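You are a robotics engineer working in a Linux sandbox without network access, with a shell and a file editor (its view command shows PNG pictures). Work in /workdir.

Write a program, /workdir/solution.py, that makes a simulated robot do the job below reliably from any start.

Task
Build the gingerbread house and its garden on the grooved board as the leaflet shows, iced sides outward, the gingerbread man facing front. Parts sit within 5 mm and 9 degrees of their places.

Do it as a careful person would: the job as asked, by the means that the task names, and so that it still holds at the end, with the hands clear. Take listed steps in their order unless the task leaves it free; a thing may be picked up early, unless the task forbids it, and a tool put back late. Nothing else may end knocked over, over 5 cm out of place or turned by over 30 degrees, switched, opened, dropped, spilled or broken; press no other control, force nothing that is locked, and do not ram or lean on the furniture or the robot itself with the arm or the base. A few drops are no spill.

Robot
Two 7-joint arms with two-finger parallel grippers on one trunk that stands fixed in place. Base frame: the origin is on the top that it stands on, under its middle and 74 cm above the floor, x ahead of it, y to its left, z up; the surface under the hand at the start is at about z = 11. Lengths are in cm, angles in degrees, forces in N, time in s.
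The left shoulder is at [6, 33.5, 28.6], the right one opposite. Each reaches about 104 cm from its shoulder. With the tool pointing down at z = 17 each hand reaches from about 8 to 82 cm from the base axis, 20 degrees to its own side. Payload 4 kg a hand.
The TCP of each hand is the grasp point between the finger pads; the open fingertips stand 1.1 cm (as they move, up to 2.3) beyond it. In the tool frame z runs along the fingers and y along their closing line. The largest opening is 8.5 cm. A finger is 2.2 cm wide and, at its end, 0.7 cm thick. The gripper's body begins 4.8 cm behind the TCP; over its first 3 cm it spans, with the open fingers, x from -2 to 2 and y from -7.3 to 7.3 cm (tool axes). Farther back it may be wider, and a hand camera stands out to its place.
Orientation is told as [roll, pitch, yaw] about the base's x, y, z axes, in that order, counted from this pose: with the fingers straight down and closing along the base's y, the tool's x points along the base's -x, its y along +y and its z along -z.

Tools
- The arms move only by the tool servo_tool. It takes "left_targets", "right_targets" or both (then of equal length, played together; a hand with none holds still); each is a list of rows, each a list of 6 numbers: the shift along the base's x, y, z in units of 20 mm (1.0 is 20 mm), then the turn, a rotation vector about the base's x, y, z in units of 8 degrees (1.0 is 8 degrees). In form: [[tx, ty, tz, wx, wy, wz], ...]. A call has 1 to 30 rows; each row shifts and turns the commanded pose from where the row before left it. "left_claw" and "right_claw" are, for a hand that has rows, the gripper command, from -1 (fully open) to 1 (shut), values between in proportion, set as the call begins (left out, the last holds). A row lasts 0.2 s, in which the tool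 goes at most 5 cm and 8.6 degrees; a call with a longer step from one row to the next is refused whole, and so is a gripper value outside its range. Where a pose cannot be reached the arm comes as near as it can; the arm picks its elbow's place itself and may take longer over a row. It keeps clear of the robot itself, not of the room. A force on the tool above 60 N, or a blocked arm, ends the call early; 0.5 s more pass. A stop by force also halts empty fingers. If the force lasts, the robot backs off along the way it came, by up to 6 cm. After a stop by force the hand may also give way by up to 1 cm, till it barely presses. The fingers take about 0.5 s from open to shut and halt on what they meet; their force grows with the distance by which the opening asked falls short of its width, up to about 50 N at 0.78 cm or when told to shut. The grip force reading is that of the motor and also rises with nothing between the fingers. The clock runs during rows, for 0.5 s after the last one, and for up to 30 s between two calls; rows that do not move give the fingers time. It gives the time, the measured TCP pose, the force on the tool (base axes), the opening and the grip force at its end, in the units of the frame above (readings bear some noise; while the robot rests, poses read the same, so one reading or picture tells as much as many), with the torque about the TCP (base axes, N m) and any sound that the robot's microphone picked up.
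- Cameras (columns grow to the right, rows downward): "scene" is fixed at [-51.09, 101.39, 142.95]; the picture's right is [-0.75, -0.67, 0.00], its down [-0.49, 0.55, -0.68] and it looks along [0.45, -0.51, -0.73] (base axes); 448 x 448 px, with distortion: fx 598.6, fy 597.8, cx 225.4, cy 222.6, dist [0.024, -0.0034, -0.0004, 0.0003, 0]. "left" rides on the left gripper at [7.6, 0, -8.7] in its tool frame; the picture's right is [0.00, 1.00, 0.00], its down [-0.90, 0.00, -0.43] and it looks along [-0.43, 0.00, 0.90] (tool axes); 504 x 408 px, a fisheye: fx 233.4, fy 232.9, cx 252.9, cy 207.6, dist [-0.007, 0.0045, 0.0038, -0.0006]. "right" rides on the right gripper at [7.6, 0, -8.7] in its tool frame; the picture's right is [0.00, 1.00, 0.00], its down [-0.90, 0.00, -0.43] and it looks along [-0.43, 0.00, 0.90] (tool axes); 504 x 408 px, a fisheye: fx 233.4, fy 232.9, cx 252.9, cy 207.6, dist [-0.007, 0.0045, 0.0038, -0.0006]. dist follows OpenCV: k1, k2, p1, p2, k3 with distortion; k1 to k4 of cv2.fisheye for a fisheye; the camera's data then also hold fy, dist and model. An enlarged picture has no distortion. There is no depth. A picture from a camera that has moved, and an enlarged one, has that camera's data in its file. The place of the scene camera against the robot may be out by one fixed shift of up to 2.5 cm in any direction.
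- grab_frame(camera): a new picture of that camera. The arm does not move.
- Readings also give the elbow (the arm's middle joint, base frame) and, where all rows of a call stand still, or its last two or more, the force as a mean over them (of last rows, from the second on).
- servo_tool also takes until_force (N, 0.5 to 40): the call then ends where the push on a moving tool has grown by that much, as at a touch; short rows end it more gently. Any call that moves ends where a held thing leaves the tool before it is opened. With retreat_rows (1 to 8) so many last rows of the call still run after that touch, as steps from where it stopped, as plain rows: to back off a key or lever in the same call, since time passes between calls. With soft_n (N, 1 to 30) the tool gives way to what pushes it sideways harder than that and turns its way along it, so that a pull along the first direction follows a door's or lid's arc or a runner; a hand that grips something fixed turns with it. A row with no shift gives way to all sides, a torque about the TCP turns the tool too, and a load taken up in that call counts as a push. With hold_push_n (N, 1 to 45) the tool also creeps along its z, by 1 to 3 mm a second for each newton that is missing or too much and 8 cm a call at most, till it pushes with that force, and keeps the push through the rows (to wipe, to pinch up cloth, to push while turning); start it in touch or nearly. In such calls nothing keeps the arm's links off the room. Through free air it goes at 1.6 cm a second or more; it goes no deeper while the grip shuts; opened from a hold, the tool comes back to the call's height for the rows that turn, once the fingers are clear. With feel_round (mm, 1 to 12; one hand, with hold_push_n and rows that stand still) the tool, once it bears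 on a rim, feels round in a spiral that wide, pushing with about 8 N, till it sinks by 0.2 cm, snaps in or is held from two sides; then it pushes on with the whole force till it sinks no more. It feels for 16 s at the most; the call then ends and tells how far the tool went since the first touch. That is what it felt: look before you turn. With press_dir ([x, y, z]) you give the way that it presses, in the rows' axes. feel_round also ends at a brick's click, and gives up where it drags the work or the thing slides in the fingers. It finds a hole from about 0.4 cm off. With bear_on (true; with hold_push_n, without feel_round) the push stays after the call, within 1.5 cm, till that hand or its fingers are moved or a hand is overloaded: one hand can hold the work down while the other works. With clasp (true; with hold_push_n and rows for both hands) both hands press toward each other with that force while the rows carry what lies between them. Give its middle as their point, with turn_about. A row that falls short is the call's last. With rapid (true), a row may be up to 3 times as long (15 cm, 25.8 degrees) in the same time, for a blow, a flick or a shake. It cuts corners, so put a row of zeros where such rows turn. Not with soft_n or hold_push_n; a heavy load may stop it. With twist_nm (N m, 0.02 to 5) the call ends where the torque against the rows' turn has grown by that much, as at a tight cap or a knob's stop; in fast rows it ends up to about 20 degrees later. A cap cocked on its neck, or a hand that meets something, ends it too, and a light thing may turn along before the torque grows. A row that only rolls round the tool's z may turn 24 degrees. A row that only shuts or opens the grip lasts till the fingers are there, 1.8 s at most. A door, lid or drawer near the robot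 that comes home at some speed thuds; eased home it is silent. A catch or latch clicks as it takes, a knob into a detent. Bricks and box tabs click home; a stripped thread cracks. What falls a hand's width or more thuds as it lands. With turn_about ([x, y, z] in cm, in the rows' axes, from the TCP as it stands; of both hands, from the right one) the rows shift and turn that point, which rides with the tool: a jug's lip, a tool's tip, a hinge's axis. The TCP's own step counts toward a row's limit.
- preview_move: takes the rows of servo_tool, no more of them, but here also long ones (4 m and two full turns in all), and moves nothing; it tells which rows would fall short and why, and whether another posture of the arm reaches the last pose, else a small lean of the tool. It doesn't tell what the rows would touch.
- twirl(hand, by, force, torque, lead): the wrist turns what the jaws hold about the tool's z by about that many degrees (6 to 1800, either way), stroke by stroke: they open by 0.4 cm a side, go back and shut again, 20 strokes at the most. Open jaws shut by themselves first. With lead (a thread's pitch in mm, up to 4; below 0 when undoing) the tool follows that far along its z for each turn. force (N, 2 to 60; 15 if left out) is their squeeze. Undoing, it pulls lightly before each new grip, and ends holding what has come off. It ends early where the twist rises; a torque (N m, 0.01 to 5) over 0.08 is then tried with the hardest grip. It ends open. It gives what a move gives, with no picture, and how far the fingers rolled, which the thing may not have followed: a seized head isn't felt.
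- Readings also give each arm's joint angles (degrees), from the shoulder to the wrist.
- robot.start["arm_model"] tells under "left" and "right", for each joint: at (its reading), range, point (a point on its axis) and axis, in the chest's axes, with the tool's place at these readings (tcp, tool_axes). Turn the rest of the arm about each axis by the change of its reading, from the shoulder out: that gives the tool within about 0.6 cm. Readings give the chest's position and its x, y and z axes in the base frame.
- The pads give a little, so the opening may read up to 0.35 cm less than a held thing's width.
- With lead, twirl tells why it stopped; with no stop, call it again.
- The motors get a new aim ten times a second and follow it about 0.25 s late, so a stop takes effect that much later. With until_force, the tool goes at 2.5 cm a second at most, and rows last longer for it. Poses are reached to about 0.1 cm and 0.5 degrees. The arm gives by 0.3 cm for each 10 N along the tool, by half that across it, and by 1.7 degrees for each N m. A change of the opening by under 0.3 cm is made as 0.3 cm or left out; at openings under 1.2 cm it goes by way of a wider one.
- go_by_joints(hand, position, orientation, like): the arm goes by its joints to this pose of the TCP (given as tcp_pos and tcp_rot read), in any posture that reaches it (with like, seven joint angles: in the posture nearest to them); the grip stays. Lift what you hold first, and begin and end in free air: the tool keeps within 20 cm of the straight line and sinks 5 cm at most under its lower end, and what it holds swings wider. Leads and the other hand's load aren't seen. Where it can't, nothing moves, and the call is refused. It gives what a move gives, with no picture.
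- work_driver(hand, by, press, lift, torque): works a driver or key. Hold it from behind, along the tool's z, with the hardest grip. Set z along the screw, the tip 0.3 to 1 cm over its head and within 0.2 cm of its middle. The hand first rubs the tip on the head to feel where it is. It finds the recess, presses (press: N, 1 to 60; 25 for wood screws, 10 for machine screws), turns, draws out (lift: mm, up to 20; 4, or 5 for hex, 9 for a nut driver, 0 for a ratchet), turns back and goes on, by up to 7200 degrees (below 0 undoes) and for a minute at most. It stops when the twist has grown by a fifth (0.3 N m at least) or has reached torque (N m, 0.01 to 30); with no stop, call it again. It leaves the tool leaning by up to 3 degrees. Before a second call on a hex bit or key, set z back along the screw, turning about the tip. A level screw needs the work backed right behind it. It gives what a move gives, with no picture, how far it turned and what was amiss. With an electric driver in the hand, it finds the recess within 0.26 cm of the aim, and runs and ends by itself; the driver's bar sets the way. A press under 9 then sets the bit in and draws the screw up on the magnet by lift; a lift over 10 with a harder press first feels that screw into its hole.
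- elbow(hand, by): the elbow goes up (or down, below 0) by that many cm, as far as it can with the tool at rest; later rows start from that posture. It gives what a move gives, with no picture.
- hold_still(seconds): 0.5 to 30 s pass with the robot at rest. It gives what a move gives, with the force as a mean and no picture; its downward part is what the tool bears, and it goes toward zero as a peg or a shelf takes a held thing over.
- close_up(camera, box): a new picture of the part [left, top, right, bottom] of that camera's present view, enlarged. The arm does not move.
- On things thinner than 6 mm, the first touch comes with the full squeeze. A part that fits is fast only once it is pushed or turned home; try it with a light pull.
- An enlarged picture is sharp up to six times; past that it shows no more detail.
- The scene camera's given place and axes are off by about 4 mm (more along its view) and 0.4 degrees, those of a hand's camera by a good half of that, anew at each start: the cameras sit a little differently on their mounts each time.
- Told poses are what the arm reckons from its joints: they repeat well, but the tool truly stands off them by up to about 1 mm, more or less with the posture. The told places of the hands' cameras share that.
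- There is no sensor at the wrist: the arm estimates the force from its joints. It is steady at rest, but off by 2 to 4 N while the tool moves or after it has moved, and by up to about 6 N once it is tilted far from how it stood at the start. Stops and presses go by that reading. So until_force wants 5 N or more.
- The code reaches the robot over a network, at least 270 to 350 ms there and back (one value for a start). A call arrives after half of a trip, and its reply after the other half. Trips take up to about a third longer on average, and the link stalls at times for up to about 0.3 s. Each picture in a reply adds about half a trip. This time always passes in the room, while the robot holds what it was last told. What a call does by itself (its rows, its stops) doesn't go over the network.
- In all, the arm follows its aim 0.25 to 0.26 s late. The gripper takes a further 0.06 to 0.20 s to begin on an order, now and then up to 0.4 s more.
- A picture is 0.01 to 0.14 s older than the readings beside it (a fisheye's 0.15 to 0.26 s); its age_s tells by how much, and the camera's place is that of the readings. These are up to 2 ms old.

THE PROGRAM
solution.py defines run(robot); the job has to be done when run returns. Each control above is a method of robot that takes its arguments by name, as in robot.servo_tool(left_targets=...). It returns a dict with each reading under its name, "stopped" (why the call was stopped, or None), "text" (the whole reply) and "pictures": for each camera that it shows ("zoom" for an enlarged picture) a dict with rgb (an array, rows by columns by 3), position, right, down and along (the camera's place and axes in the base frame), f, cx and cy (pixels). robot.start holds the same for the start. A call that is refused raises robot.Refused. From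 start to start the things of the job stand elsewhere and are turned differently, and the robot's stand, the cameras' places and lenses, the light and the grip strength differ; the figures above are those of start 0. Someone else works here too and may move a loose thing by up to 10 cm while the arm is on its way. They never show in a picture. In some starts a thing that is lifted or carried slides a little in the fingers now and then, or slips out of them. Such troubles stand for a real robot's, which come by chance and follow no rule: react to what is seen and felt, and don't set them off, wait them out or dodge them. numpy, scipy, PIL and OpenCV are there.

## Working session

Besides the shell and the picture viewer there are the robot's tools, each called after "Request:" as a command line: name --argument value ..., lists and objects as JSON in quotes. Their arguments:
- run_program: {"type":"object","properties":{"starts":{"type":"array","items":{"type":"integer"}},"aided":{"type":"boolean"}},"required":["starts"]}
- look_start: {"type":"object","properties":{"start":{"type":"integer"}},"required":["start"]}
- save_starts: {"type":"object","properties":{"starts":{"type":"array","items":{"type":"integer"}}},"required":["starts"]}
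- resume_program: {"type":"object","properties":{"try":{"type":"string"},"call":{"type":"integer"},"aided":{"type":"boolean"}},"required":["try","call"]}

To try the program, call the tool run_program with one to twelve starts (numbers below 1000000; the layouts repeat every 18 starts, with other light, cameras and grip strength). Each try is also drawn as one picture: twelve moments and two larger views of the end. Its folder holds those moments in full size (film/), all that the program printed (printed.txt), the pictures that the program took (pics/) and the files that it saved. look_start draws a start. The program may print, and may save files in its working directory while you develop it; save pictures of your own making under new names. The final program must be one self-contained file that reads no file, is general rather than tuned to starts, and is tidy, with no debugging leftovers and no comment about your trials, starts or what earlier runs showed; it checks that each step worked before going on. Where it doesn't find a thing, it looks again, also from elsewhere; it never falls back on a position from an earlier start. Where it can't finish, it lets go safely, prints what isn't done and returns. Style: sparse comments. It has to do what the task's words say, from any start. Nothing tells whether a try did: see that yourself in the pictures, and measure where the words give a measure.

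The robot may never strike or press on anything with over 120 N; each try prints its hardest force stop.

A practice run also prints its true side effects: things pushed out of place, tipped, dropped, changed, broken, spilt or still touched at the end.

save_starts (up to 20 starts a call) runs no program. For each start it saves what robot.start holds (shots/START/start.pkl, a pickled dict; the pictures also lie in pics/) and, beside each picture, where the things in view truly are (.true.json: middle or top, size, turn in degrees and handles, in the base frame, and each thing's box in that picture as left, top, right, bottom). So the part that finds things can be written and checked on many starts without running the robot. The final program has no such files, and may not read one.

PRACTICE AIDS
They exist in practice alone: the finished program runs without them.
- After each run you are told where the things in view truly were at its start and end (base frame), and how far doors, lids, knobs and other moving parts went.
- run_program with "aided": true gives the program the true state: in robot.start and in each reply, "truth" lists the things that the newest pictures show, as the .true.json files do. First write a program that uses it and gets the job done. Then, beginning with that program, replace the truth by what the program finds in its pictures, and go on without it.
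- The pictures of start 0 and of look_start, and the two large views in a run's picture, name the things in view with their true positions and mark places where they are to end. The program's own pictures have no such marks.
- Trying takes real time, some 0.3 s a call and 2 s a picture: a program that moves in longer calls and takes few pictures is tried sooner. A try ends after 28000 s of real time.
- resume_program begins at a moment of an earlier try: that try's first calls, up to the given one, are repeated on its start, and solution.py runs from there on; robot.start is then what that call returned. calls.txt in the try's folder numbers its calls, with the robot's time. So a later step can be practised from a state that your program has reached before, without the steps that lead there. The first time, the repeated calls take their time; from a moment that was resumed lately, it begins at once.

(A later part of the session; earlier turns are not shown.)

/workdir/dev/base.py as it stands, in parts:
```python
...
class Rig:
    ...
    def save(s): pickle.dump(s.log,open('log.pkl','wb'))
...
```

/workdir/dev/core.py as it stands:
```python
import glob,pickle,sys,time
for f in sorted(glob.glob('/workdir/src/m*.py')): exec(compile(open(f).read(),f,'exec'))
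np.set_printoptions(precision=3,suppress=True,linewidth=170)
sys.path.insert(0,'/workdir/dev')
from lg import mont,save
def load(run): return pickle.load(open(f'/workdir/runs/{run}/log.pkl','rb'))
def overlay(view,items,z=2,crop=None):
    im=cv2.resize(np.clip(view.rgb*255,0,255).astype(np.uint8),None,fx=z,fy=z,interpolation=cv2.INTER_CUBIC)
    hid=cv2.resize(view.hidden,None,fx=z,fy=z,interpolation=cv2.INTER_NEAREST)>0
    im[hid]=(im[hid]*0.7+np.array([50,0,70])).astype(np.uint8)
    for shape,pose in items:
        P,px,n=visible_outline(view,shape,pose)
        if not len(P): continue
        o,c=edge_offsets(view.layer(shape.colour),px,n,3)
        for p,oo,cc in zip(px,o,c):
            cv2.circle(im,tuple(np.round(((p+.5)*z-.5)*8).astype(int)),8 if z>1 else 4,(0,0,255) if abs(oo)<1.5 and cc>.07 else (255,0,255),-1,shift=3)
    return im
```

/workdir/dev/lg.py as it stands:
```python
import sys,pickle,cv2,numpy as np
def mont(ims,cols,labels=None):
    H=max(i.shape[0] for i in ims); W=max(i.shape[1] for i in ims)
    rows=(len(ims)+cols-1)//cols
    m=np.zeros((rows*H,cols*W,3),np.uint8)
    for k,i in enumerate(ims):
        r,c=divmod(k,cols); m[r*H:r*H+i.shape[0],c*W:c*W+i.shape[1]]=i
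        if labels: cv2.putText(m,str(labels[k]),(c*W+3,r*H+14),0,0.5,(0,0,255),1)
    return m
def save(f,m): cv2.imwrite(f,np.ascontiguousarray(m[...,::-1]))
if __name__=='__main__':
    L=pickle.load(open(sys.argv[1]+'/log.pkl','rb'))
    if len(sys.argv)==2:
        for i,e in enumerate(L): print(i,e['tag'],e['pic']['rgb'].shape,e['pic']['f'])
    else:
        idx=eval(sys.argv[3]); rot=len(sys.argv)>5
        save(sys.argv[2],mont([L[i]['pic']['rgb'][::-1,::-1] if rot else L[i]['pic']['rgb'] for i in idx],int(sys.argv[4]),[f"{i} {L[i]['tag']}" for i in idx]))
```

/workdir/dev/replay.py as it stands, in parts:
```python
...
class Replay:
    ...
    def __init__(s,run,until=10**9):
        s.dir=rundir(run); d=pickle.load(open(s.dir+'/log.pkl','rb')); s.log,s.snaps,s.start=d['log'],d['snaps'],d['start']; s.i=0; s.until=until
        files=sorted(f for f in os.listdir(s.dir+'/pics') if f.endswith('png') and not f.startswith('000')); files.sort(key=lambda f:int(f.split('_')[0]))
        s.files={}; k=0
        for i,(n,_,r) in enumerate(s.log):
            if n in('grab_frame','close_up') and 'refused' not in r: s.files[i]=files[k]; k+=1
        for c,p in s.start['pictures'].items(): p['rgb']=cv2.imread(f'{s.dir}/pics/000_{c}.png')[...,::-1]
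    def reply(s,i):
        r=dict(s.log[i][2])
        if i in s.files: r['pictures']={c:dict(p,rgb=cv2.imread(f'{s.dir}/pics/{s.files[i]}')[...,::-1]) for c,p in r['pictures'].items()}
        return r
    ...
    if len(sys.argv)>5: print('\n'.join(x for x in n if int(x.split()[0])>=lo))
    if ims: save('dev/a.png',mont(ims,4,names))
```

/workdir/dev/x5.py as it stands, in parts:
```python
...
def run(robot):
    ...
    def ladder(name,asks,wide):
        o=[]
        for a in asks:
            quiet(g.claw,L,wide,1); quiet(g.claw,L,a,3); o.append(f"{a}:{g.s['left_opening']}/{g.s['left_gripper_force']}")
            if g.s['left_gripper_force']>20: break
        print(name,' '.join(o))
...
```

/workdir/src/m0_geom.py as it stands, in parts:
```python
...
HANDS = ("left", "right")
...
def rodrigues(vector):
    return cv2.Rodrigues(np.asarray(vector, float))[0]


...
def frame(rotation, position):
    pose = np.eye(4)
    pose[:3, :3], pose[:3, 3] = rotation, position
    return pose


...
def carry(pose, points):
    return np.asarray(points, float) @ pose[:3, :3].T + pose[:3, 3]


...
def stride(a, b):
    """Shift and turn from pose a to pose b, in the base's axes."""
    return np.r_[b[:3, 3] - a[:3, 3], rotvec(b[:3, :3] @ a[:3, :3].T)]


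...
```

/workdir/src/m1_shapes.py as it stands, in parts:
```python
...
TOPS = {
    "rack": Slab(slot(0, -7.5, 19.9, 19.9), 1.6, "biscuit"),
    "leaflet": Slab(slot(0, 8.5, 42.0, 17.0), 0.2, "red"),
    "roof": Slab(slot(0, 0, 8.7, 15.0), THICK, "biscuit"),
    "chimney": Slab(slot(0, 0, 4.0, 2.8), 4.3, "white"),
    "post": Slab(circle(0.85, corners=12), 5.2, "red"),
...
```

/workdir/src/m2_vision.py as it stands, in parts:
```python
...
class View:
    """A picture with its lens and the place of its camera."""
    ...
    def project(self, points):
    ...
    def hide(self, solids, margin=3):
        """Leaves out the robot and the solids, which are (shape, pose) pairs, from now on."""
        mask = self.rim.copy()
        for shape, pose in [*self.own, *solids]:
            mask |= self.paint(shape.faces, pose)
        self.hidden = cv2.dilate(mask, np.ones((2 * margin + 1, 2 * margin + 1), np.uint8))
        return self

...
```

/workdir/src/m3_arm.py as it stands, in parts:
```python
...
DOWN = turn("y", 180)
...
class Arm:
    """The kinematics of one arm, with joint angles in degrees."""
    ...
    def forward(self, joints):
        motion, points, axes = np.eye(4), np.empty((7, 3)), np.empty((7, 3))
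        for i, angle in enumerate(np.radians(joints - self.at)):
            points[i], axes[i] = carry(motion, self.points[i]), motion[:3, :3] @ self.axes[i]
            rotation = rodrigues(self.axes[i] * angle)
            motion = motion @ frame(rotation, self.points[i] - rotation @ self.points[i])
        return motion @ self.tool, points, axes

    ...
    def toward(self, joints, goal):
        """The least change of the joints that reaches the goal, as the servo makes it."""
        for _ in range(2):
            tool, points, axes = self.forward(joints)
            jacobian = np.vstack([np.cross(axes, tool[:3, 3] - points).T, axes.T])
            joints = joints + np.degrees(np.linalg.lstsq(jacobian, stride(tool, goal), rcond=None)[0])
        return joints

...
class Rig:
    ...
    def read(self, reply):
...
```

```bash
cd /workdir; f(){ sed -E 's/ sd\([^)]*\)//; s/-0\.00/0.00/g; s/([ (-])0\.([0-9])/\1.\2/g; s/ j\(.*//' | cut -d' ' -f1,3- | cut -c1-130; }; declare -f f > dev/f.sh; for x in "2 11 36" "5 33 62" "10 33 62" "10 83 118"; do set -- $x; echo "--- $1"; awk -v a=$2 -v b=$3 '$1>=a && $1<=b' runs/013_start$1/notes.txt | grep -vE 'register|grip' | f; done; echo; grep -A22 "== door " runs/013_start11/notes.txt | grep -v register | f
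```

```text
--- 2
11 plan == plain gable right g(.0 -.0 11.7) z(.00 .00 -1.00) at (39 -16) to (.0 10.1)
13 again (.09 -.09 .00)(.0 .0 -.4) T plain gab(.09 .05 .05) y0 t0
20 inspect 144/167 (.08 -.10 -.15)(-.9 .4 .0) T plain gab(-.12 -.05 .05) y-0 t1 g0.67/3.6
24 hover 156/219 (.04 .15 -.05)(1.0 -.5 .2) T plain gab(.08 -.04 .25) y0 t1 g0.67/3.5
25 steer (.02 -.03 .05)(.0 .2 .1) F(-.3 1.1 -.2) 
26 steer (-.03 .01 -.03)(.0 .2 .1) F(.6 1.5 -.2) 
27 steer (.05 -.02 -.04)(-.1 -.5 .1) F(.1 1.0 -1.1) 
28 lowered (.19 -.05 .16)(-.1 -.1 -.2) F(-.5 .6 3.1) 
31 seated 107/152 (-.07 .18 -.01)(.9 1.0 -.7) T plain gab(.24 -.03 .66) y0 t7 g0.67/3.3
35 released 143/208 (-.35 .17 .28)(1.0 2.9 -.3) T plain gab(.26 .05 .38) y-0 t7 g1.57/0.1
35 plan == wall right g(.0 -.0 7.4) z(.00 .00 -1.00) at (33 -20) to (5.2 4.5)
--- 5
35 released 208/266 (-.10 .02 -.15)(.7 -.1 .2) T plain gab(-.12 -.11 .20) y0 t0 g1.55/0.0
35 plan == wall right g(.0 -.0 7.4) z(.00 .00 -1.00) at (38 -20) to (5.2 4.5)
37 again (.02 .05 .00)(.0 .0 .0) T window wa(.13 .01 .00) y0 t0
44 inspect 126/167 (.02 -.11 -.05)(-1.3 .3 .1) T window wa(-.01 -.05 .03) y-0 t0 g0.67/3.2
48 hover 127/132 (.04 .00 .06)(-.1 -.3 -.3) T window wa(-.07 -.12 .14) y-0 t2 g0.67/3.2
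49 steer (.04 -.15 -.03)(-.2 .0 .1) F(.5 1.3 .9) 
50 steer (.05 -.01 -.06)(-.2 .0 .2) F(.0 1.7 .8) 
51 steer (.00 .08 .05)(-.2 .0 .2) F(1.2 1.0 1.1) 
52 lowered (-.43 .05 .47)(.0 -.2 -.2) F(.7 -.4 .2) stopped in row 6 (right hand): the force on the tool changed by as much as was 
55 seated 90/116 (-.45 -.04 1.29)(-.6 -.2 .0) T window wa(-.11 -.14 .11) y-0 t2 g0.67/3.3
59 released 89/183 (-.52 -.14 -.08)(.9 -.4 .7) g1.55/0.1
59 plan == wall left g(-3.0 .0 7.4) z(.00 .00 -1.00) at (39 42) to (-5.2 4.5)
61 again (.21 .06 .00)(.0 .0 .1) T window wa(-.31 -.17 .00) y0 t0
--- 10
35 released 234/286 (.03 -.06 -.02)(-.6 -.1 .6) T plain gab(.07 -.09 .07) y0 t0 g1.56/0.0
35 plan == wall right g(.0 -.0 7.4) z(.00 .00 -1.00) at (34 -30) to (5.2 4.5)
37 again (.02 .01 .00)(.0 .0 .1) T window wa(.12 -.04 .00) y0 t0
44 inspect 128/189 (.03 -.14 -.19)(-.3 .2 .6) T window wa(-.15 -.17 .00) y-1 t0 g0.68/3.0
48 hover 102/109 (.01 .02 .01)(-.5 -.2 -.5) T window wa(-.08 -.24 .13) y0 t1 g0.68/3.3
49 steer (.15 .04 -.03)(.1 .1 -.4) F(.7 -.6 -1.5) 
50 steer (.00 .00 .02)(.1 .1 .2) F(1.2 -.9 -1.7) 
51 lowered (-.47 .17 .42)(.1 .1 .2) F(.5 .7 -2.0) stopped in row 6 (right hand): the force on the tool changed by as much as was a
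54 seated 57/87 (-.52 .15 .59)(-.2 -.3 -.3) T window wa(-.08 -.23 .81) y0 t1 g0.68/2.7
58 released 45/124 (.00 -.04 -.11)(.6 .2 .2) g1.56/0.0
58 plan == wall left g(-3.0 .0 7.4) z(.00 .00 -1.00) at (34 32) to (-5.2 4.5)
60 again (.21 .13 .00)(.0 .0 .1) T window wa(-.22 -.26 .00) y-0 t0
--- 10
84 again (-.33 -.23 .00)(.0 .0 -.0) T doorway g(.10 .00 .05) y-0 t0
91 inspect 175/214 (-.03 .09 -.01)(.8 .6 -1.0) T doorway g(.08 -.20 -.03) y1 t1 g0.68/3.1
95 hover 144/194 (-.08 .09 .05)(.1 -.4 -.4) T doorway g(.11 -.25 -.06) y1 t1 g0.68/2.9
96 steer (.14 -.07 .00)(.0 -.2 -.4) F(-.8 2.0 -.2) 
97 steer (.04 -.02 -.03)(.0 -.2 .1) F(-.7 2.0 -.8) 
98 steer (.05 -.02 -.03)(.0 -.2 .1) F(-.7 2.0 -.8) 
99 steer (-.13 -.02 .03)(-.1 .2 .2) F(-1.4 2.3 .5) 
100 steer (-.02 -.03 .07)(-.1 .2 .2) F(-1.1 2.4 .7) 
101 steer (-.03 .12 -.04)(.3 -.2 -.3) F(-1.1 2.4 1.0) 
104 hover 93/180 (-.02 .08 .03)(.6 -.0 -.0) T doorway g(.18 -.26 .01) y1 t3 g0.68/3.6
105 steer (.04 -.11 -.01)(-.1 .1 .1) F(-.3 2.3 1.0) 
106 steer (.03 .03 -.02)(-.1 -.0 .1) F(-1.2 2.0 .2) 
107 steer (-.05 -.05 .06)(-.1 .1 .1) F(-1.1 1.9 -.5) 
108 lowered (.05 .08 1.29)(.3 -.2 -.4) F(-1.4 1.8 -.3) stopped in row 4 (left hand): the force on the tool changed by as much as w
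111 seated 84/182 (.07 .13 1.73)(-.6 -1.2 -1.8) T doorway g(.18 -.34 .12) y3 t4 g0.68/3.5
115 released 55/173 (-.04 -.10 -.01)(-1.4 -.1 .4) T doorway g(.04 .09 1.57) y0 t6 g1.56/0.1
115 plan == door left g(.3 -.0 5.0) z(-.26 .00 -.97) at (34 22) to (-2.2 -3.4)
117 again (-.17 .03 .00)(.0 .0 -.1) T biscuit d(.27 -.02 .05) y0 t0

105 plan == door right g(.3 .0 5.0) z(-.26 .00 -.97) at (38 27) to (-2.2 -3.4)
107 again (.03 .09 .00)(.0 .0 -.3) T biscuit d(-.06 -.05 .05) y-0 t0
109 grip .68 3.8N F(1.8 1.4 -.2)
114 inspect 19/35 (-.09 .08 .11)(.5 .3 2.0) T biscuit d(-.08 -.04 -.11) y-2 t15 g0.68/3.8
118 hover 19/24 (.05 -.04 -.03)(.0 .2 -.1) T biscuit d(-.08 -.06 .03) y-2 t0 g0.68/3.8
119 lowered (.03 .01 -.05)(-.0 -.2 -.4) F(2.1 .3 1.0) 
122 seated 1/1 (.16 .09 .06)(-.2 .2 -.3) g0.68/2.5
126 released 11/33 (.07 .02 .00)(.2 -.5 -.1) g1.63/0.1
126 plan == roof left g(.1 -.4 3.4) z(-.05 .20 -.98) at (21 53) to (-3.5 4.5)
128 again (.11 -.06 .00)(.0 .0 -.2) T roof pane(.01 .11 .15) y-0 t0
130 grip 2.07 6.5N F(-.8 .6 1.3)
135 inspect 154/260 (.08 .07 -.21)(1.5 1.9 -.8) T roof pane(.06 -.01 .47) y1 t12 g2.07/6.9
```

```bash
cd /workdir; cat > dev/v1.py <<'EOF'
from core import *
def tool_of(r,h): return frame(Rotation.from_euler("xyz", r[f"{h}_tcp_rot"], degrees=True).as_matrix(), r[f"{h}_tcp_pos"]) @ DOWN
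def seqs(run):
    d=load(run); out=[]
    for h in HANDS:
        arm=Arm(h,d['start']); cmd=None; seq=[]
        for i,(n,k,r) in enumerate(d['log']):
            if n=='go_by_joints' and k['hand']==h:
                cmd=frame(Rotation.from_euler('xyz',k['orientation'],degrees=True).as_matrix(),k['position'])@DOWN; q=np.array(r[h+'_joint angles']); seq=[]; out.append((arm,seq))
            if n!='servo_tool' or cmd is None or h+'_targets' not in k: continue
            t0=arm.forward(q)[0]; qq=arm.toward(q,t0); dq=[]; 
            for row in k[h+'_targets']:
                row=np.array(row); new=frame(rodrigues(np.radians(8)*row[3:])@cmd[:3,:3],cmd[:3,3]+2*row[:3])
                t0=frame(rodrigues(np.radians(8)*row[3:])@t0[:3,:3],t0[:3,3]+2*row[:3]); q2=arm.toward(qq,t0); dq.append(q2-qq); qq=q2; cmd=new
            m=tool_of(r,h); q=np.array(r[h+'_joint angles'])
            if r['stopped']: cmd=m; seq=[]; out.append((arm,seq)); continue
            t,pts,ax=arm.forward(q); J=np.vstack([np.cross(ax,t[:3,3]-pts).T,ax.T])*np.pi/180
            seq.append(dict(i=i,dq=np.array(dq),e=stride(cmd,m),J=J,F=np.array(r[h+'_wrist_force']),uf='until_force' in k,q=q))
    return out
if __name__=='__main__':
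    S=seqs('013_start8'); arm,seq=S[0]
    for s in seq[8:40]: print(s['i'],len(s['dq']),np.round(s['e'][:3],2),np.round(np.degrees(s['e'][3:]),1),np.round(np.linalg.pinv(s['J']*[[1],[1],[1],[30],[30],[30]])@(s['e']*[1,1,1,30,30,30]),2),np.round(s['dq'][-4:].sum(0),2))
EOF
python3 dev/v1.py
```

```text
68 12 [-0.04  0.04  0.04] [-0.1 -0.  -0.2] [-0.15 -0.1  -0.11  0.11  0.   -0.05  0.27] [ 0.35  2.83  0.39  1.59  0.48 -4.41 -0.34]
72 3 [-0.06  0.04  0.08] [-0.1 -0.2 -0.1] [-0.01 -0.26 -0.01  0.3   0.05 -0.25  0.03] [ 0.16  0.07 -0.1  -0.01 -0.05  0.1  -0.06]
73 3 [-0.04  0.05  0.03] [-0.1 -0.4  0.1] [ 0.08 -0.28  0.09  0.48  0.09 -0.59 -0.16] [ 0.02  0.26 -0.06 -0.31 -0.01  0.23  0.1 ]
74 3 [-0.04  0.05  0.03] [-0.   0.1  0.2] [-0.14 -0.03 -0.03 -0.02 -0.16  0.15  0.01] [-0.09  0.03 -0.09 -0.19 -0.04  0.34  0.18]
75 6 [-0.05  0.07  0.11] [-0.1  0.2 -0. ] [-0.3  -0.14 -0.17 -0.03 -0.15  0.29  0.29] [ 0.01  1.35  0.27  0.07  0.35 -1.71  0.08]
79 6 [0.   0.02 0.1 ] [-0.1  0.2  0.1] [-0.2  -0.05 -0.09 -0.16 -0.18  0.32  0.19] [-0.68 -4.04 -0.61 -2.03 -0.65  6.07  0.59]
83 15 [0.   0.02 0.01] [-0.3  0.1 -0.1] [-0.35  0.09 -0.14 -0.12 -0.28  0.11  0.55] [-10.24   0.14  -3.61   0.5    2.07   0.08  24.77]
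85 6 [ 0.02 -0.    0.03] [-0.1  0.2 -0.2] [-0.12  0.14 -0.12 -0.28 -0.11  0.38  0.3 ] [ 1.53  3.69  1.62  2.71  2.44 -6.16 -2.23]
86 2 [-0.01  0.02 -0.  ] [ 0.2 -0.2 -0.2] [ 0.13 -0.13  0.08  0.22  0.23 -0.29 -0.11] [0. 0. 0. 0. 0. 0. 0.]
87 19 [ 0.    0.07 -0.05] [-0.  -0.  -0.2] [-0.04 -0.05  0.02  0.16  0.03 -0.12  0.21] [  8.81  -1.93  -2.49   1.58  -1.52  -0.14 -30.65]
88 1 [ 0.03  0.08 -0.06] [-0.  -0.  -0.2] [-0.07 -0.03  0.04  0.15  0.01 -0.14  0.28] [0. 0. 0. 0. 0. 0. 0.]
92 21 [ 0.    0.11 -0.03] [ 0.3 -0.   0.3] [ 0.25  0.07  0.21 -0.    0.28  0.09 -0.51] [-0.83  2.7  -0.71  2.12 -1.6  -4.64  1.56]
96 3 [-0.01  0.03 -0.01] [ 0.3 -0.   0.3] [ 0.28  0.09  0.18 -0.1   0.21  0.16 -0.58] [-0.11 -0.1  -0.33  0.31 -0.03 -0.5   0.8 ]
97 3 [-0.02  0.08 -0.04] [0.3 0.  0.3] [ 0.2   0.09  0.16 -0.02  0.18  0.11 -0.43] [-0.45  0.47 -0.03 -0.3  -0.15 -0.15  0.55]
98 3 [ 0.03  0.07 -0.08] [0.2 0.  0.3] [ 0.12  0.19  0.15 -0.07  0.1   0.08 -0.37] [ 0.09  0.01  0.02 -0.07  0.03  0.05 -0.15]
99 3 [ 0.04  0.06 -0.04] [0.2 0.1 0.4] [ 0.1   0.16  0.16 -0.15  0.09  0.21 -0.4 ] [ 0.08 -0.1   0.01  0.05  0.08  0.03 -0.06]
103 3 [ 0.01  0.02 -0.06] [-0.2 -0.1 -0.1] [-0.2  -0.06 -0.1   0.25 -0.19 -0.38  0.34] [ 0.66 -0.53  0.27  0.79  0.65 -1.01 -0.7 ]
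104 3 [-0.01  0.04 -0.04] [-0.   0.1  0.1] [-0.07  0.03 -0.    0.07 -0.08 -0.06  0.03] [ 0.42  0.34  0.27 -0.51  0.31  0.55 -0.88]
105 3 [-0.03  0.06 -0.02] [0.2 0.2 0.2] [ 0.03  0.11  0.07 -0.12  0.03  0.29 -0.19] [-0.12 -0.09 -0.1   0.18 -0.1  -0.33  0.3 ]
106 5 [ 0.01  0.07 -0.02] [ 0.  -0.   0.3] [-0.02 -0.01  0.08  0.08 -0.03 -0.05 -0.13] [-0.63  1.58 -0.59  1.22 -1.02 -2.92  1.04]
110 6 [ 0.03  0.06 -0.04] [ 0.  -0.   0.3] [-0.03  0.03  0.07  0.05 -0.03 -0.07 -0.13] [ 1.26 -4.01  1.2  -2.74  2.17  6.56 -2.03]
114 27 [-0.02  0.03 -0.02] [0.1 0.  0. ] [-0.02 -0.01 -0.03  0.01  0.09 -0.01 -0.01] [ -9.66  -4.2   -5.71  -1.2   -2.45   4.33 -17.93]
119 5 [0.01 0.04 0.01] [0.2 0.1 0.3] [-0.01 -0.07 -0.14 -0.07  0.15 -0.06 -0.5 ] [  9.87  18.26   7.65   2.15 -11.62  -6.98  22.45]
137 17 [0.   0.09 0.  ] [-0.1 -0.3  0.1] [-0.3  -0.02 -0.04 -0.03 -0.24 -0.06  0.32] [ 0.  0. -0.  0. -0. -0. -0.]
139 8 [-0.02  0.08 -0.05] [0.  0.1 0. ] [-0.03  0.12  0.04 -0.12  0.02  0.04 -0.02] [-1.43  3.73 -1.5   2.35 -1.66 -6.07  1.44]
140 2 [-0.02  0.1  -0.01] [0.  0.1 0. ] [-0.04  0.08  0.06 -0.16  0.05  0.11 -0.01] [0. 0. 0. 0. 0. 0. 0.]
141 21 [-0.05  0.05 -0.01] [-0.1 -0.   0. ] [-0.02 -0.13  0.    0.17 -0.03 -0.11 -0.01] [ 12.59  -3.08  -8.03   1.15   1.    -0.46 -16.  ]
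142 1 [-0.01  0.07 -0.03] [-0.1  0.1  0.1] [-0.1  -0.06  0.06  0.13 -0.11 -0.08  0.07] [0. 0. 0. 0. 0. 0. 0.]
146 14 [-0.04  0.08  0.  ] [ 0.1  0.2 -0. ] [ 0.02  0.05  0.11 -0.12  0.18  0.27 -0.17] [-0.32  3.01 -0.46  1.37 -1.46 -3.49  3.12]
150 4 [0.03 0.09 0.  ] [ 0.1 -0.2  0.3] [-0.13 -0.22  0.01  0.26 -0.15 -0.31  0.09] [-2.73  1.66 -1.26  0.61 -2.05  0.13  4.  ]
151 3 [ 0.01  0.14 -0.01] [-0.2 -0.3  0.1] [-0.45 -0.01 -0.12  0.23 -0.2  -0.15  0.65] [ 0.31  0.25  0.08 -0.39  0.28  0.43 -0.41]
152 3 [ 0.06  0.11 -0.01] [-0.1  0.  -0.2] [-0.17  0.17  0.02 -0.2   0.13  0.27  0.21] [ 0.32 -0.22  0.14  0.02  0.05 -0.16 -0.56]
```

```bash
cd /workdir; cat > dev/v2.py <<'EOF'
from v1 import *
E=[];Z=[];rows=[]
for st in (0,2,5,8,10,11):
    for arm,seq in seqs(f'013_start{st}'):
        if len(seq)<10: continue
        e=np.array([np.r_[s['e'][:3],np.degrees(s['e'][3:])] for s in seq]); e-=np.median(e,0); E.append(e)
        for a,b,s in zip(e,e[1:],seq[1:]):
            m=np.abs(s['dq']).sum(); rows.append((m,*(b-a),*b,len(s['dq'])))
E=np.concatenate(E); print(len(E),E.std(0),np.percentile(np.abs(E),[50,90,99],axis=0))
R=np.array(rows)
for lo,hi in ((0,1e-3),(1e-3,.7),(.7,1.5),(1.5,4),(4,15),(15,1e9)):
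    r=R[(R[:,0]>=lo)&(R[:,0]<hi)]; print(lo,len(r),'change',r[:,1:7].std(0),'err',r[:,7:13].std(0))
print(R[R[:,0]<1e-3][:14,1:].round(2))
import matplotlib; matplotlib.use('Agg'); import matplotlib.pyplot as plt
f,a=plt.subplots(2,3,figsize=(12,6))
for i in range(6): a.flat[i].hist(E[:,i],60)
f.savefig('dev/a.png',dpi=70)
EOF
python3 dev/v2.py
```

```text
1008 [0.042 0.043 0.07  0.168 0.174 0.148] [[0.027 0.027 0.038 0.11  0.108 0.102]
 [0.068 0.073 0.117 0.272 0.29  0.24 ]
 [0.112 0.118 0.204 0.476 0.443 0.35 ]]
0 182 change [0.02  0.021 0.023 0.066 0.076 0.094] err [0.038 0.04  0.061 0.164 0.142 0.153]
0.001 54 change [0.045 0.037 0.041 0.146 0.128 0.189] err [0.046 0.044 0.065 0.174 0.189 0.165]
0.7 105 change [0.036 0.044 0.043 0.165 0.197 0.17 ] err [0.039 0.049 0.069 0.139 0.191 0.162]
1.5 85 change [0.043 0.039 0.052 0.195 0.197 0.175] err [0.041 0.041 0.076 0.198 0.173 0.144]
4 95 change [0.043 0.047 0.065 0.173 0.174 0.156] err [0.041 0.044 0.093 0.16  0.197 0.128]
15 460 change [0.041 0.042 0.046 0.215 0.213 0.182] err [0.042 0.044 0.067 0.17  0.173 0.142]
[[-0.02  0.   -0.02 -0.    0.1  -0.1   0.    0.03 -0.11 -0.13  0.1   0.04  2.  ]
 [ 0.02  0.    0.1  -0.1  -0.   -0.   -0.03  0.04  0.   -0.15 -0.19  0.24  1.  ]
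 [-0.01  0.   -0.01  0.   -0.   -0.1   0.04 -0.03  0.03  0.01  0.13 -0.09  2.  ]
 [ 0.02  0.02  0.01 -0.1   0.   -0.1  -0.04  0.01 -0.   -0.15  0.06 -0.19  1.  ]
 [ 0.06 -0.11  0.03  0.    0.    0.    0.05 -0.03  0.03  0.05  0.18  0.13  2.  ]
 [ 0.01  0.02  0.   -0.   -0.   -0.1  -0.    0.    0.02  0.18  0.   -0.22  1.  ]
 [ 0.    0.01  0.01  0.    0.    0.   -0.01 -0.01 -0.04 -0.01  0.    0.    2.  ]
 [ 0.02  0.04 -0.02  0.    0.1   0.1  -0.    0.04  0.01 -0.5   0.01 -0.14  1.  ]
 [ 0.    0.    0.03  0.    0.    0.    0.02 -0.03 -0.17  0.03 -0.01  0.05  2.  ]
 [ 0.03 -0.02  0.01  0.    0.   -0.1   0.01 -0.04 -0.13 -0.14  0.16 -0.25  1.  ]
 [ 0.02  0.01  0.03 -0.   -0.1   0.   -0.02  0.02 -0.08 -0.06  0.07  0.04  2.  ]
 [ 0.02 -0.03  0.02  0.    0.   -0.1  -0.04 -0.03 -0.06 -0.13  0.07  0.04  1.  ]
 [ 0.    0.02  0.04  0.    0.    0.   -0.01 -0.03  0.01  0.19  0.26 -0.02  2.  ]
 [ 0.02 -0.01 -0.03  0.    0.    0.   -0.   -0.02  0.04  0.   -0.09  0.18  1.  ]]Traceback (most recent call last):
  File "/workdir/dev/v2.py", line 14, in <module>
    import matplotlib; matplotlib.use('Agg'); import matplotlib.pyplot as plt
    ^^^^^^^^^^^^^^^^^
ModuleNotFoundError: No module named 'matplotlib'
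```

```bash
cd /workdir; cat > dev/v3.py <<'EOF'
from replay import *
run,lo,hi=sys.argv[1],int(sys.argv[2]),int(sys.argv[3]); R=Replay(run); ims=[];names=[]
for i in range(lo-1,min(hi,len(R.log))):
    n,k,r=R.log[i]; r=R.reply(i)
    if r.get('pictures'):
        for c,p in r['pictures'].items(): ims.append(cv2.resize(np.ascontiguousarray(p['rgb']),None,fx=400/p['rgb'].shape[1],fy=400/p['rgb'].shape[1],interpolation=cv2.INTER_AREA)); names.append(f"{i+1} {k['camera']}")
    else: print(i+1,n,{a:(len(b) if 'targets' in a else b) for a,b in k.items()},[(h[0],r[h+'_tcp_pos'],r[h+'_wrist_force'],r[h+'_opening'],r[h+'_gripper_force']) for h in HANDS if h+'_targets' in k],r['stopped'],[l for l in r['text'].split('\n') if 'sound' in l or 'hear' in l])
if ims: save('dev/a.png',mont(ims,4,names))
EOF
python3 dev/v3.py 013_start11 115 127; python3 - <<'EOF'
import pickle
d=pickle.load(open('/workdir/runs/013_start3/log.pkl','rb')); print(d['log'][-1][2]['text'][:900])
EOF
```

```text
115 servo_tool {'right_targets': 12} [('r', [33.98, 9.36, 7.1], [1.9, 0.1, 1.3], 0.68, 3.8)] None []
119 servo_tool {'right_targets': 5, 'until_force': 8.0} [('r', [34.0, 9.29, 5.55], [2.1, 0.3, 1.0], 0.68, 2.5)] None ['heard: crash']
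123 servo_tool {'right_targets': 6, 'right_claw': 0.6235294117647059} [('r', [33.13, 9.33, 8.97], [1.4, 0.5, 1.9], 1.63, 0.1)] None []
127 servo_tool {'right_targets': 16, 'left_targets': 16, 'left_claw': 1.0, 'right_claw': -1.0} [('l', [21.88, 53.62, 17.53], [0.1, 1.8, 0.5], 0.0, 42.7), ('r', [30.96, -10.45, 33.16], [1.9, 1.9, -1.6], 8.51, 0.1)] None []
time_s: 294.7
left_tcp_pos: [27.52, 26.71, 33.21]
left_tcp_rot: [0.2, -34.9, -92.2]
left_wrist_force: [1.3, -1.6, 0.1]
left_mean force: [1.33, -1.63, 0.16]
left_moment: [0.23, 0.11, -0.1]
left_opening: 8.53
left_gripper_force: 0.0
left_joint angles: [-11.7, -6.4, 14.2, 118.3, -29.0, 86.1, -55.6]
left_elbow: [1.41, 32.6, 70.41]
right_tcp_pos: [60.43, -26.26, 5.12]
right_tcp_rot: [-0.1, 0.0, 103.1]
right_wrist_force: [0.3, -0.9, 0.5]
right_mean force: [0.33, -0.9, 0.54]
right_moment: [0.13, -0.03, 0.16]
right_opening: 2.6
right_gripper_force: 0.1
right_joint angles: [17.9, 48.6, 19.3, 84.1, -18.8, 50.4, -69.5]
right_elbow: [36.41, -23.8, 56.2]
right joints allow a turn about the tool's z of: [130.0, -300.0]
chest position: [-0.01, -0.01, 28.59]
chest axes: [[1.0, 0.0, 0.0], [0.0, 1.0, 0.0], [0.0, 0.0, 1.0]]
heard: crash
stopped in row 2 (right hand): the held thing left the tool; the comma
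```

View /workdir/dev/a.png

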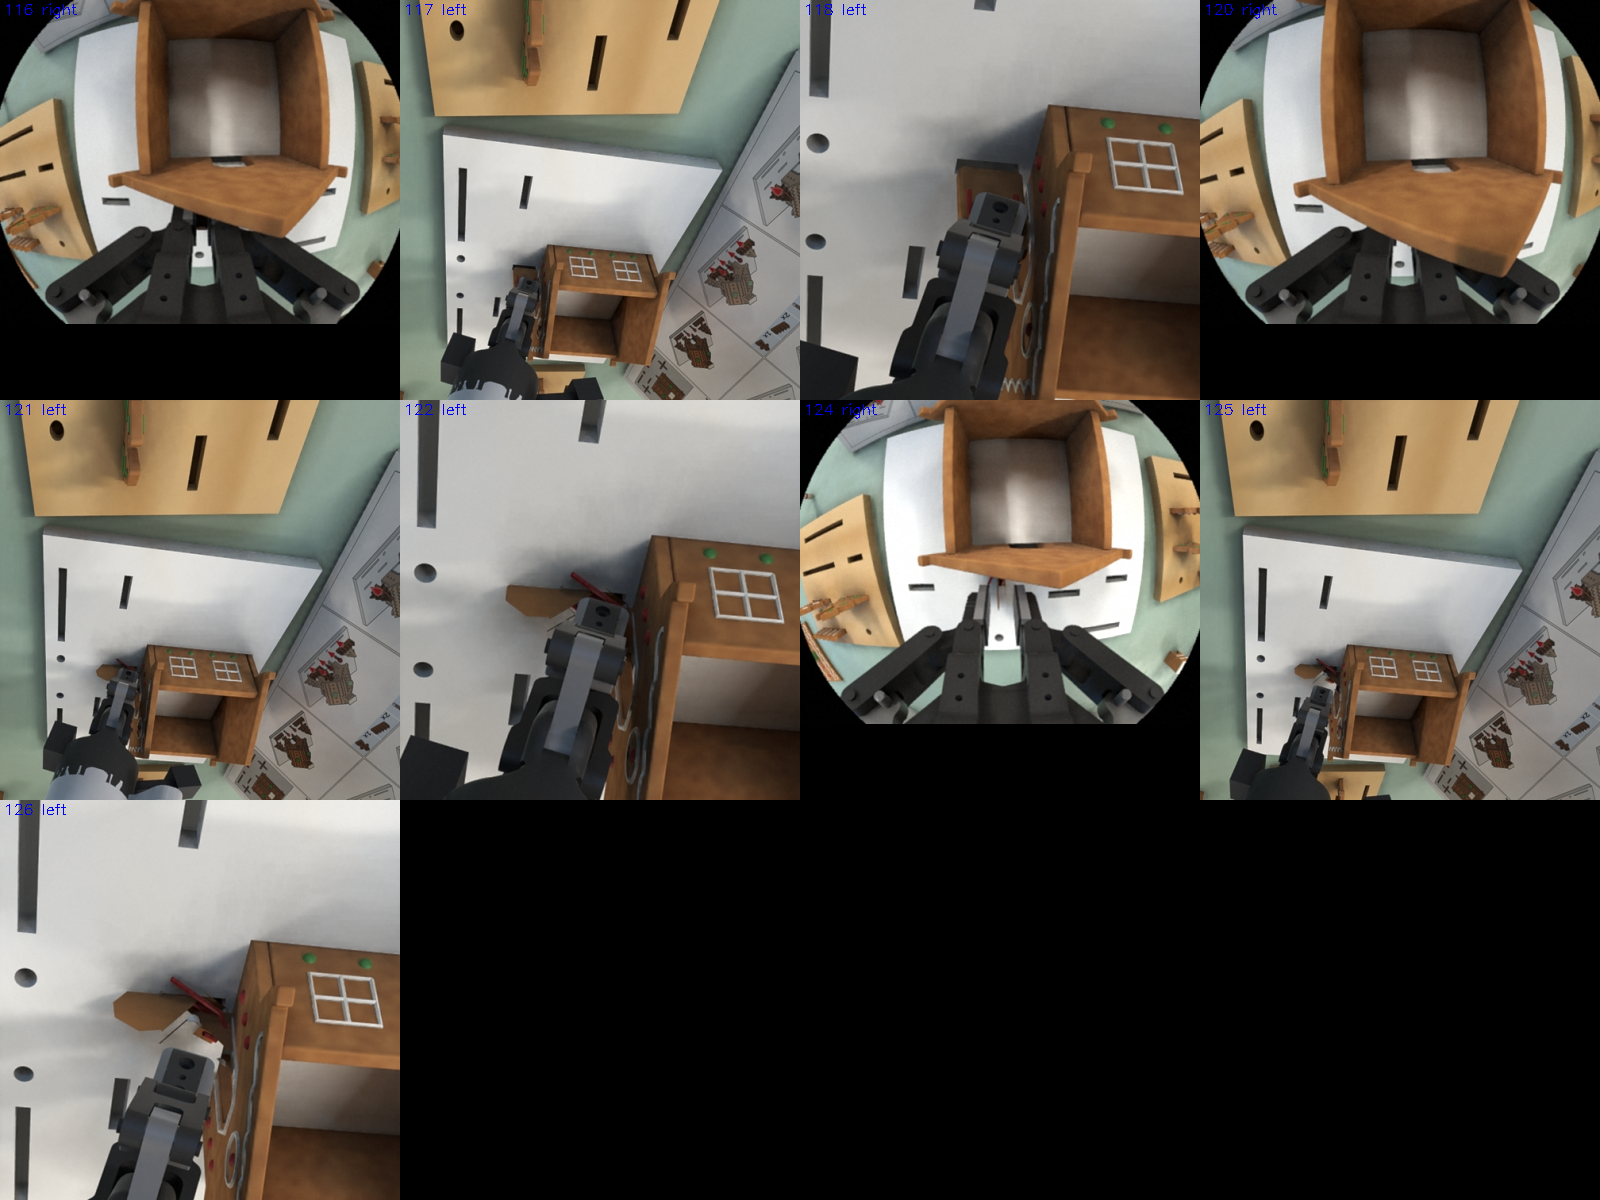

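```bash
cd /workdir; cat > dev/v4.py <<'EOF'
from replay import *
ims=[];names=[]
for st in (0,2,3,5,8,10):
    run=f'013_start{st}'; R=Replay(run); L=open(R.dir+'/notes.txt').read().split('\n')
    i=[k for k,l in enumerate(L) if '== chimney' in l][0]; print(L[i][:110]); print('   ',' | '.join(l[:60] for l in L[i+1:i+3]))
    n=int(L[i+1].split()[0])-1; sn=[s for s in R.snaps if s['kind']=='chimney'][0]; pose=[p[1] for p in sn['parts'] if p[0]=='chimney'][0]
    r=R.reply(n); h=R.log[n][1]['camera']; v=View(r['pictures'][h],sn['mounts'][h]); v.hide([])
    im=overlay(v,[(TOPS['chimney'],pose)],3); c=v.project(carry(pose,[0,0,3]))*3; ims.append(cv2.getRectSubPix(im,(400,400),tuple(map(float,c)))); names.append(st)
save('dev/a.png',mont(ims,3,names))
EOF
python3 dev/v4.py
```

```text
190 295s plan == chimney right g(-0.0 0.0 5.1) z(0.00 0.00 -1.00) at (39 -43) to (0.0 7.5) j(-12 -5 -10 117 -3
    192 301s again (0.10 -0.11 0.00)(0.0 0.0 0.3) | 194 306s grip 2.56 0.1N F(0.3 -2.4 1.2)
186 281s plan == chimney right g(-0.0 0.0 5.1) z(0.00 0.00 -1.00) at (60 -17) to (0.0 7.5) j(-7 39 -42 112 -30
    188 286s again (0.09 -0.08 0.00)(0.0 0.0 0.0) | 190 290s grip 2.64 0.0N F(0.7 0.8 -0.9)
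188 284s plan == chimney right g(-0.0 0.0 5.1) z(0.00 0.00 -1.00) at (60 -26) to (0.0 7.5) j(16 43 -20 83 -20 
    190 290s again (0.14 -0.18 0.00)(0.0 0.0 -0.1) | 
188 289s plan == chimney right g(-0.0 0.0 5.1) z(0.00 0.00 -1.00) at (50 -30) to (0.0 7.5) j(24 36 -29 90 2 53
    190 296s again (-0.01 -0.08 0.00)(0.0 0.0 0.3) | 192 301s grip 2.75 7.1N F(0.6 1.3 0.2)
185 287s plan == chimney right g(-0.0 0.0 5.1) z(0.00 0.00 -1.00) at (61 -15) to (0.0 7.5) j(6 37 -34 99 -14 4
    187 294s again (0.02 0.02 0.00)(0.0 0.0 1.5) | 189 299s grip 2.81 5.4N F(-1.5 0.8 -1.6)
188 292s plan == chimney right g(0.3 -0.0 5.0) z(-0.26 0.00 -0.97) at (34 -44) to (-0.0 7.5) j(-15 38 -44 106 
    190 297s again (-0.08 -0.07 0.00)(0.0 0.0 0.3) | 192 302s grip 2.75 5.3N F(1.0 1.2 0.7)
```

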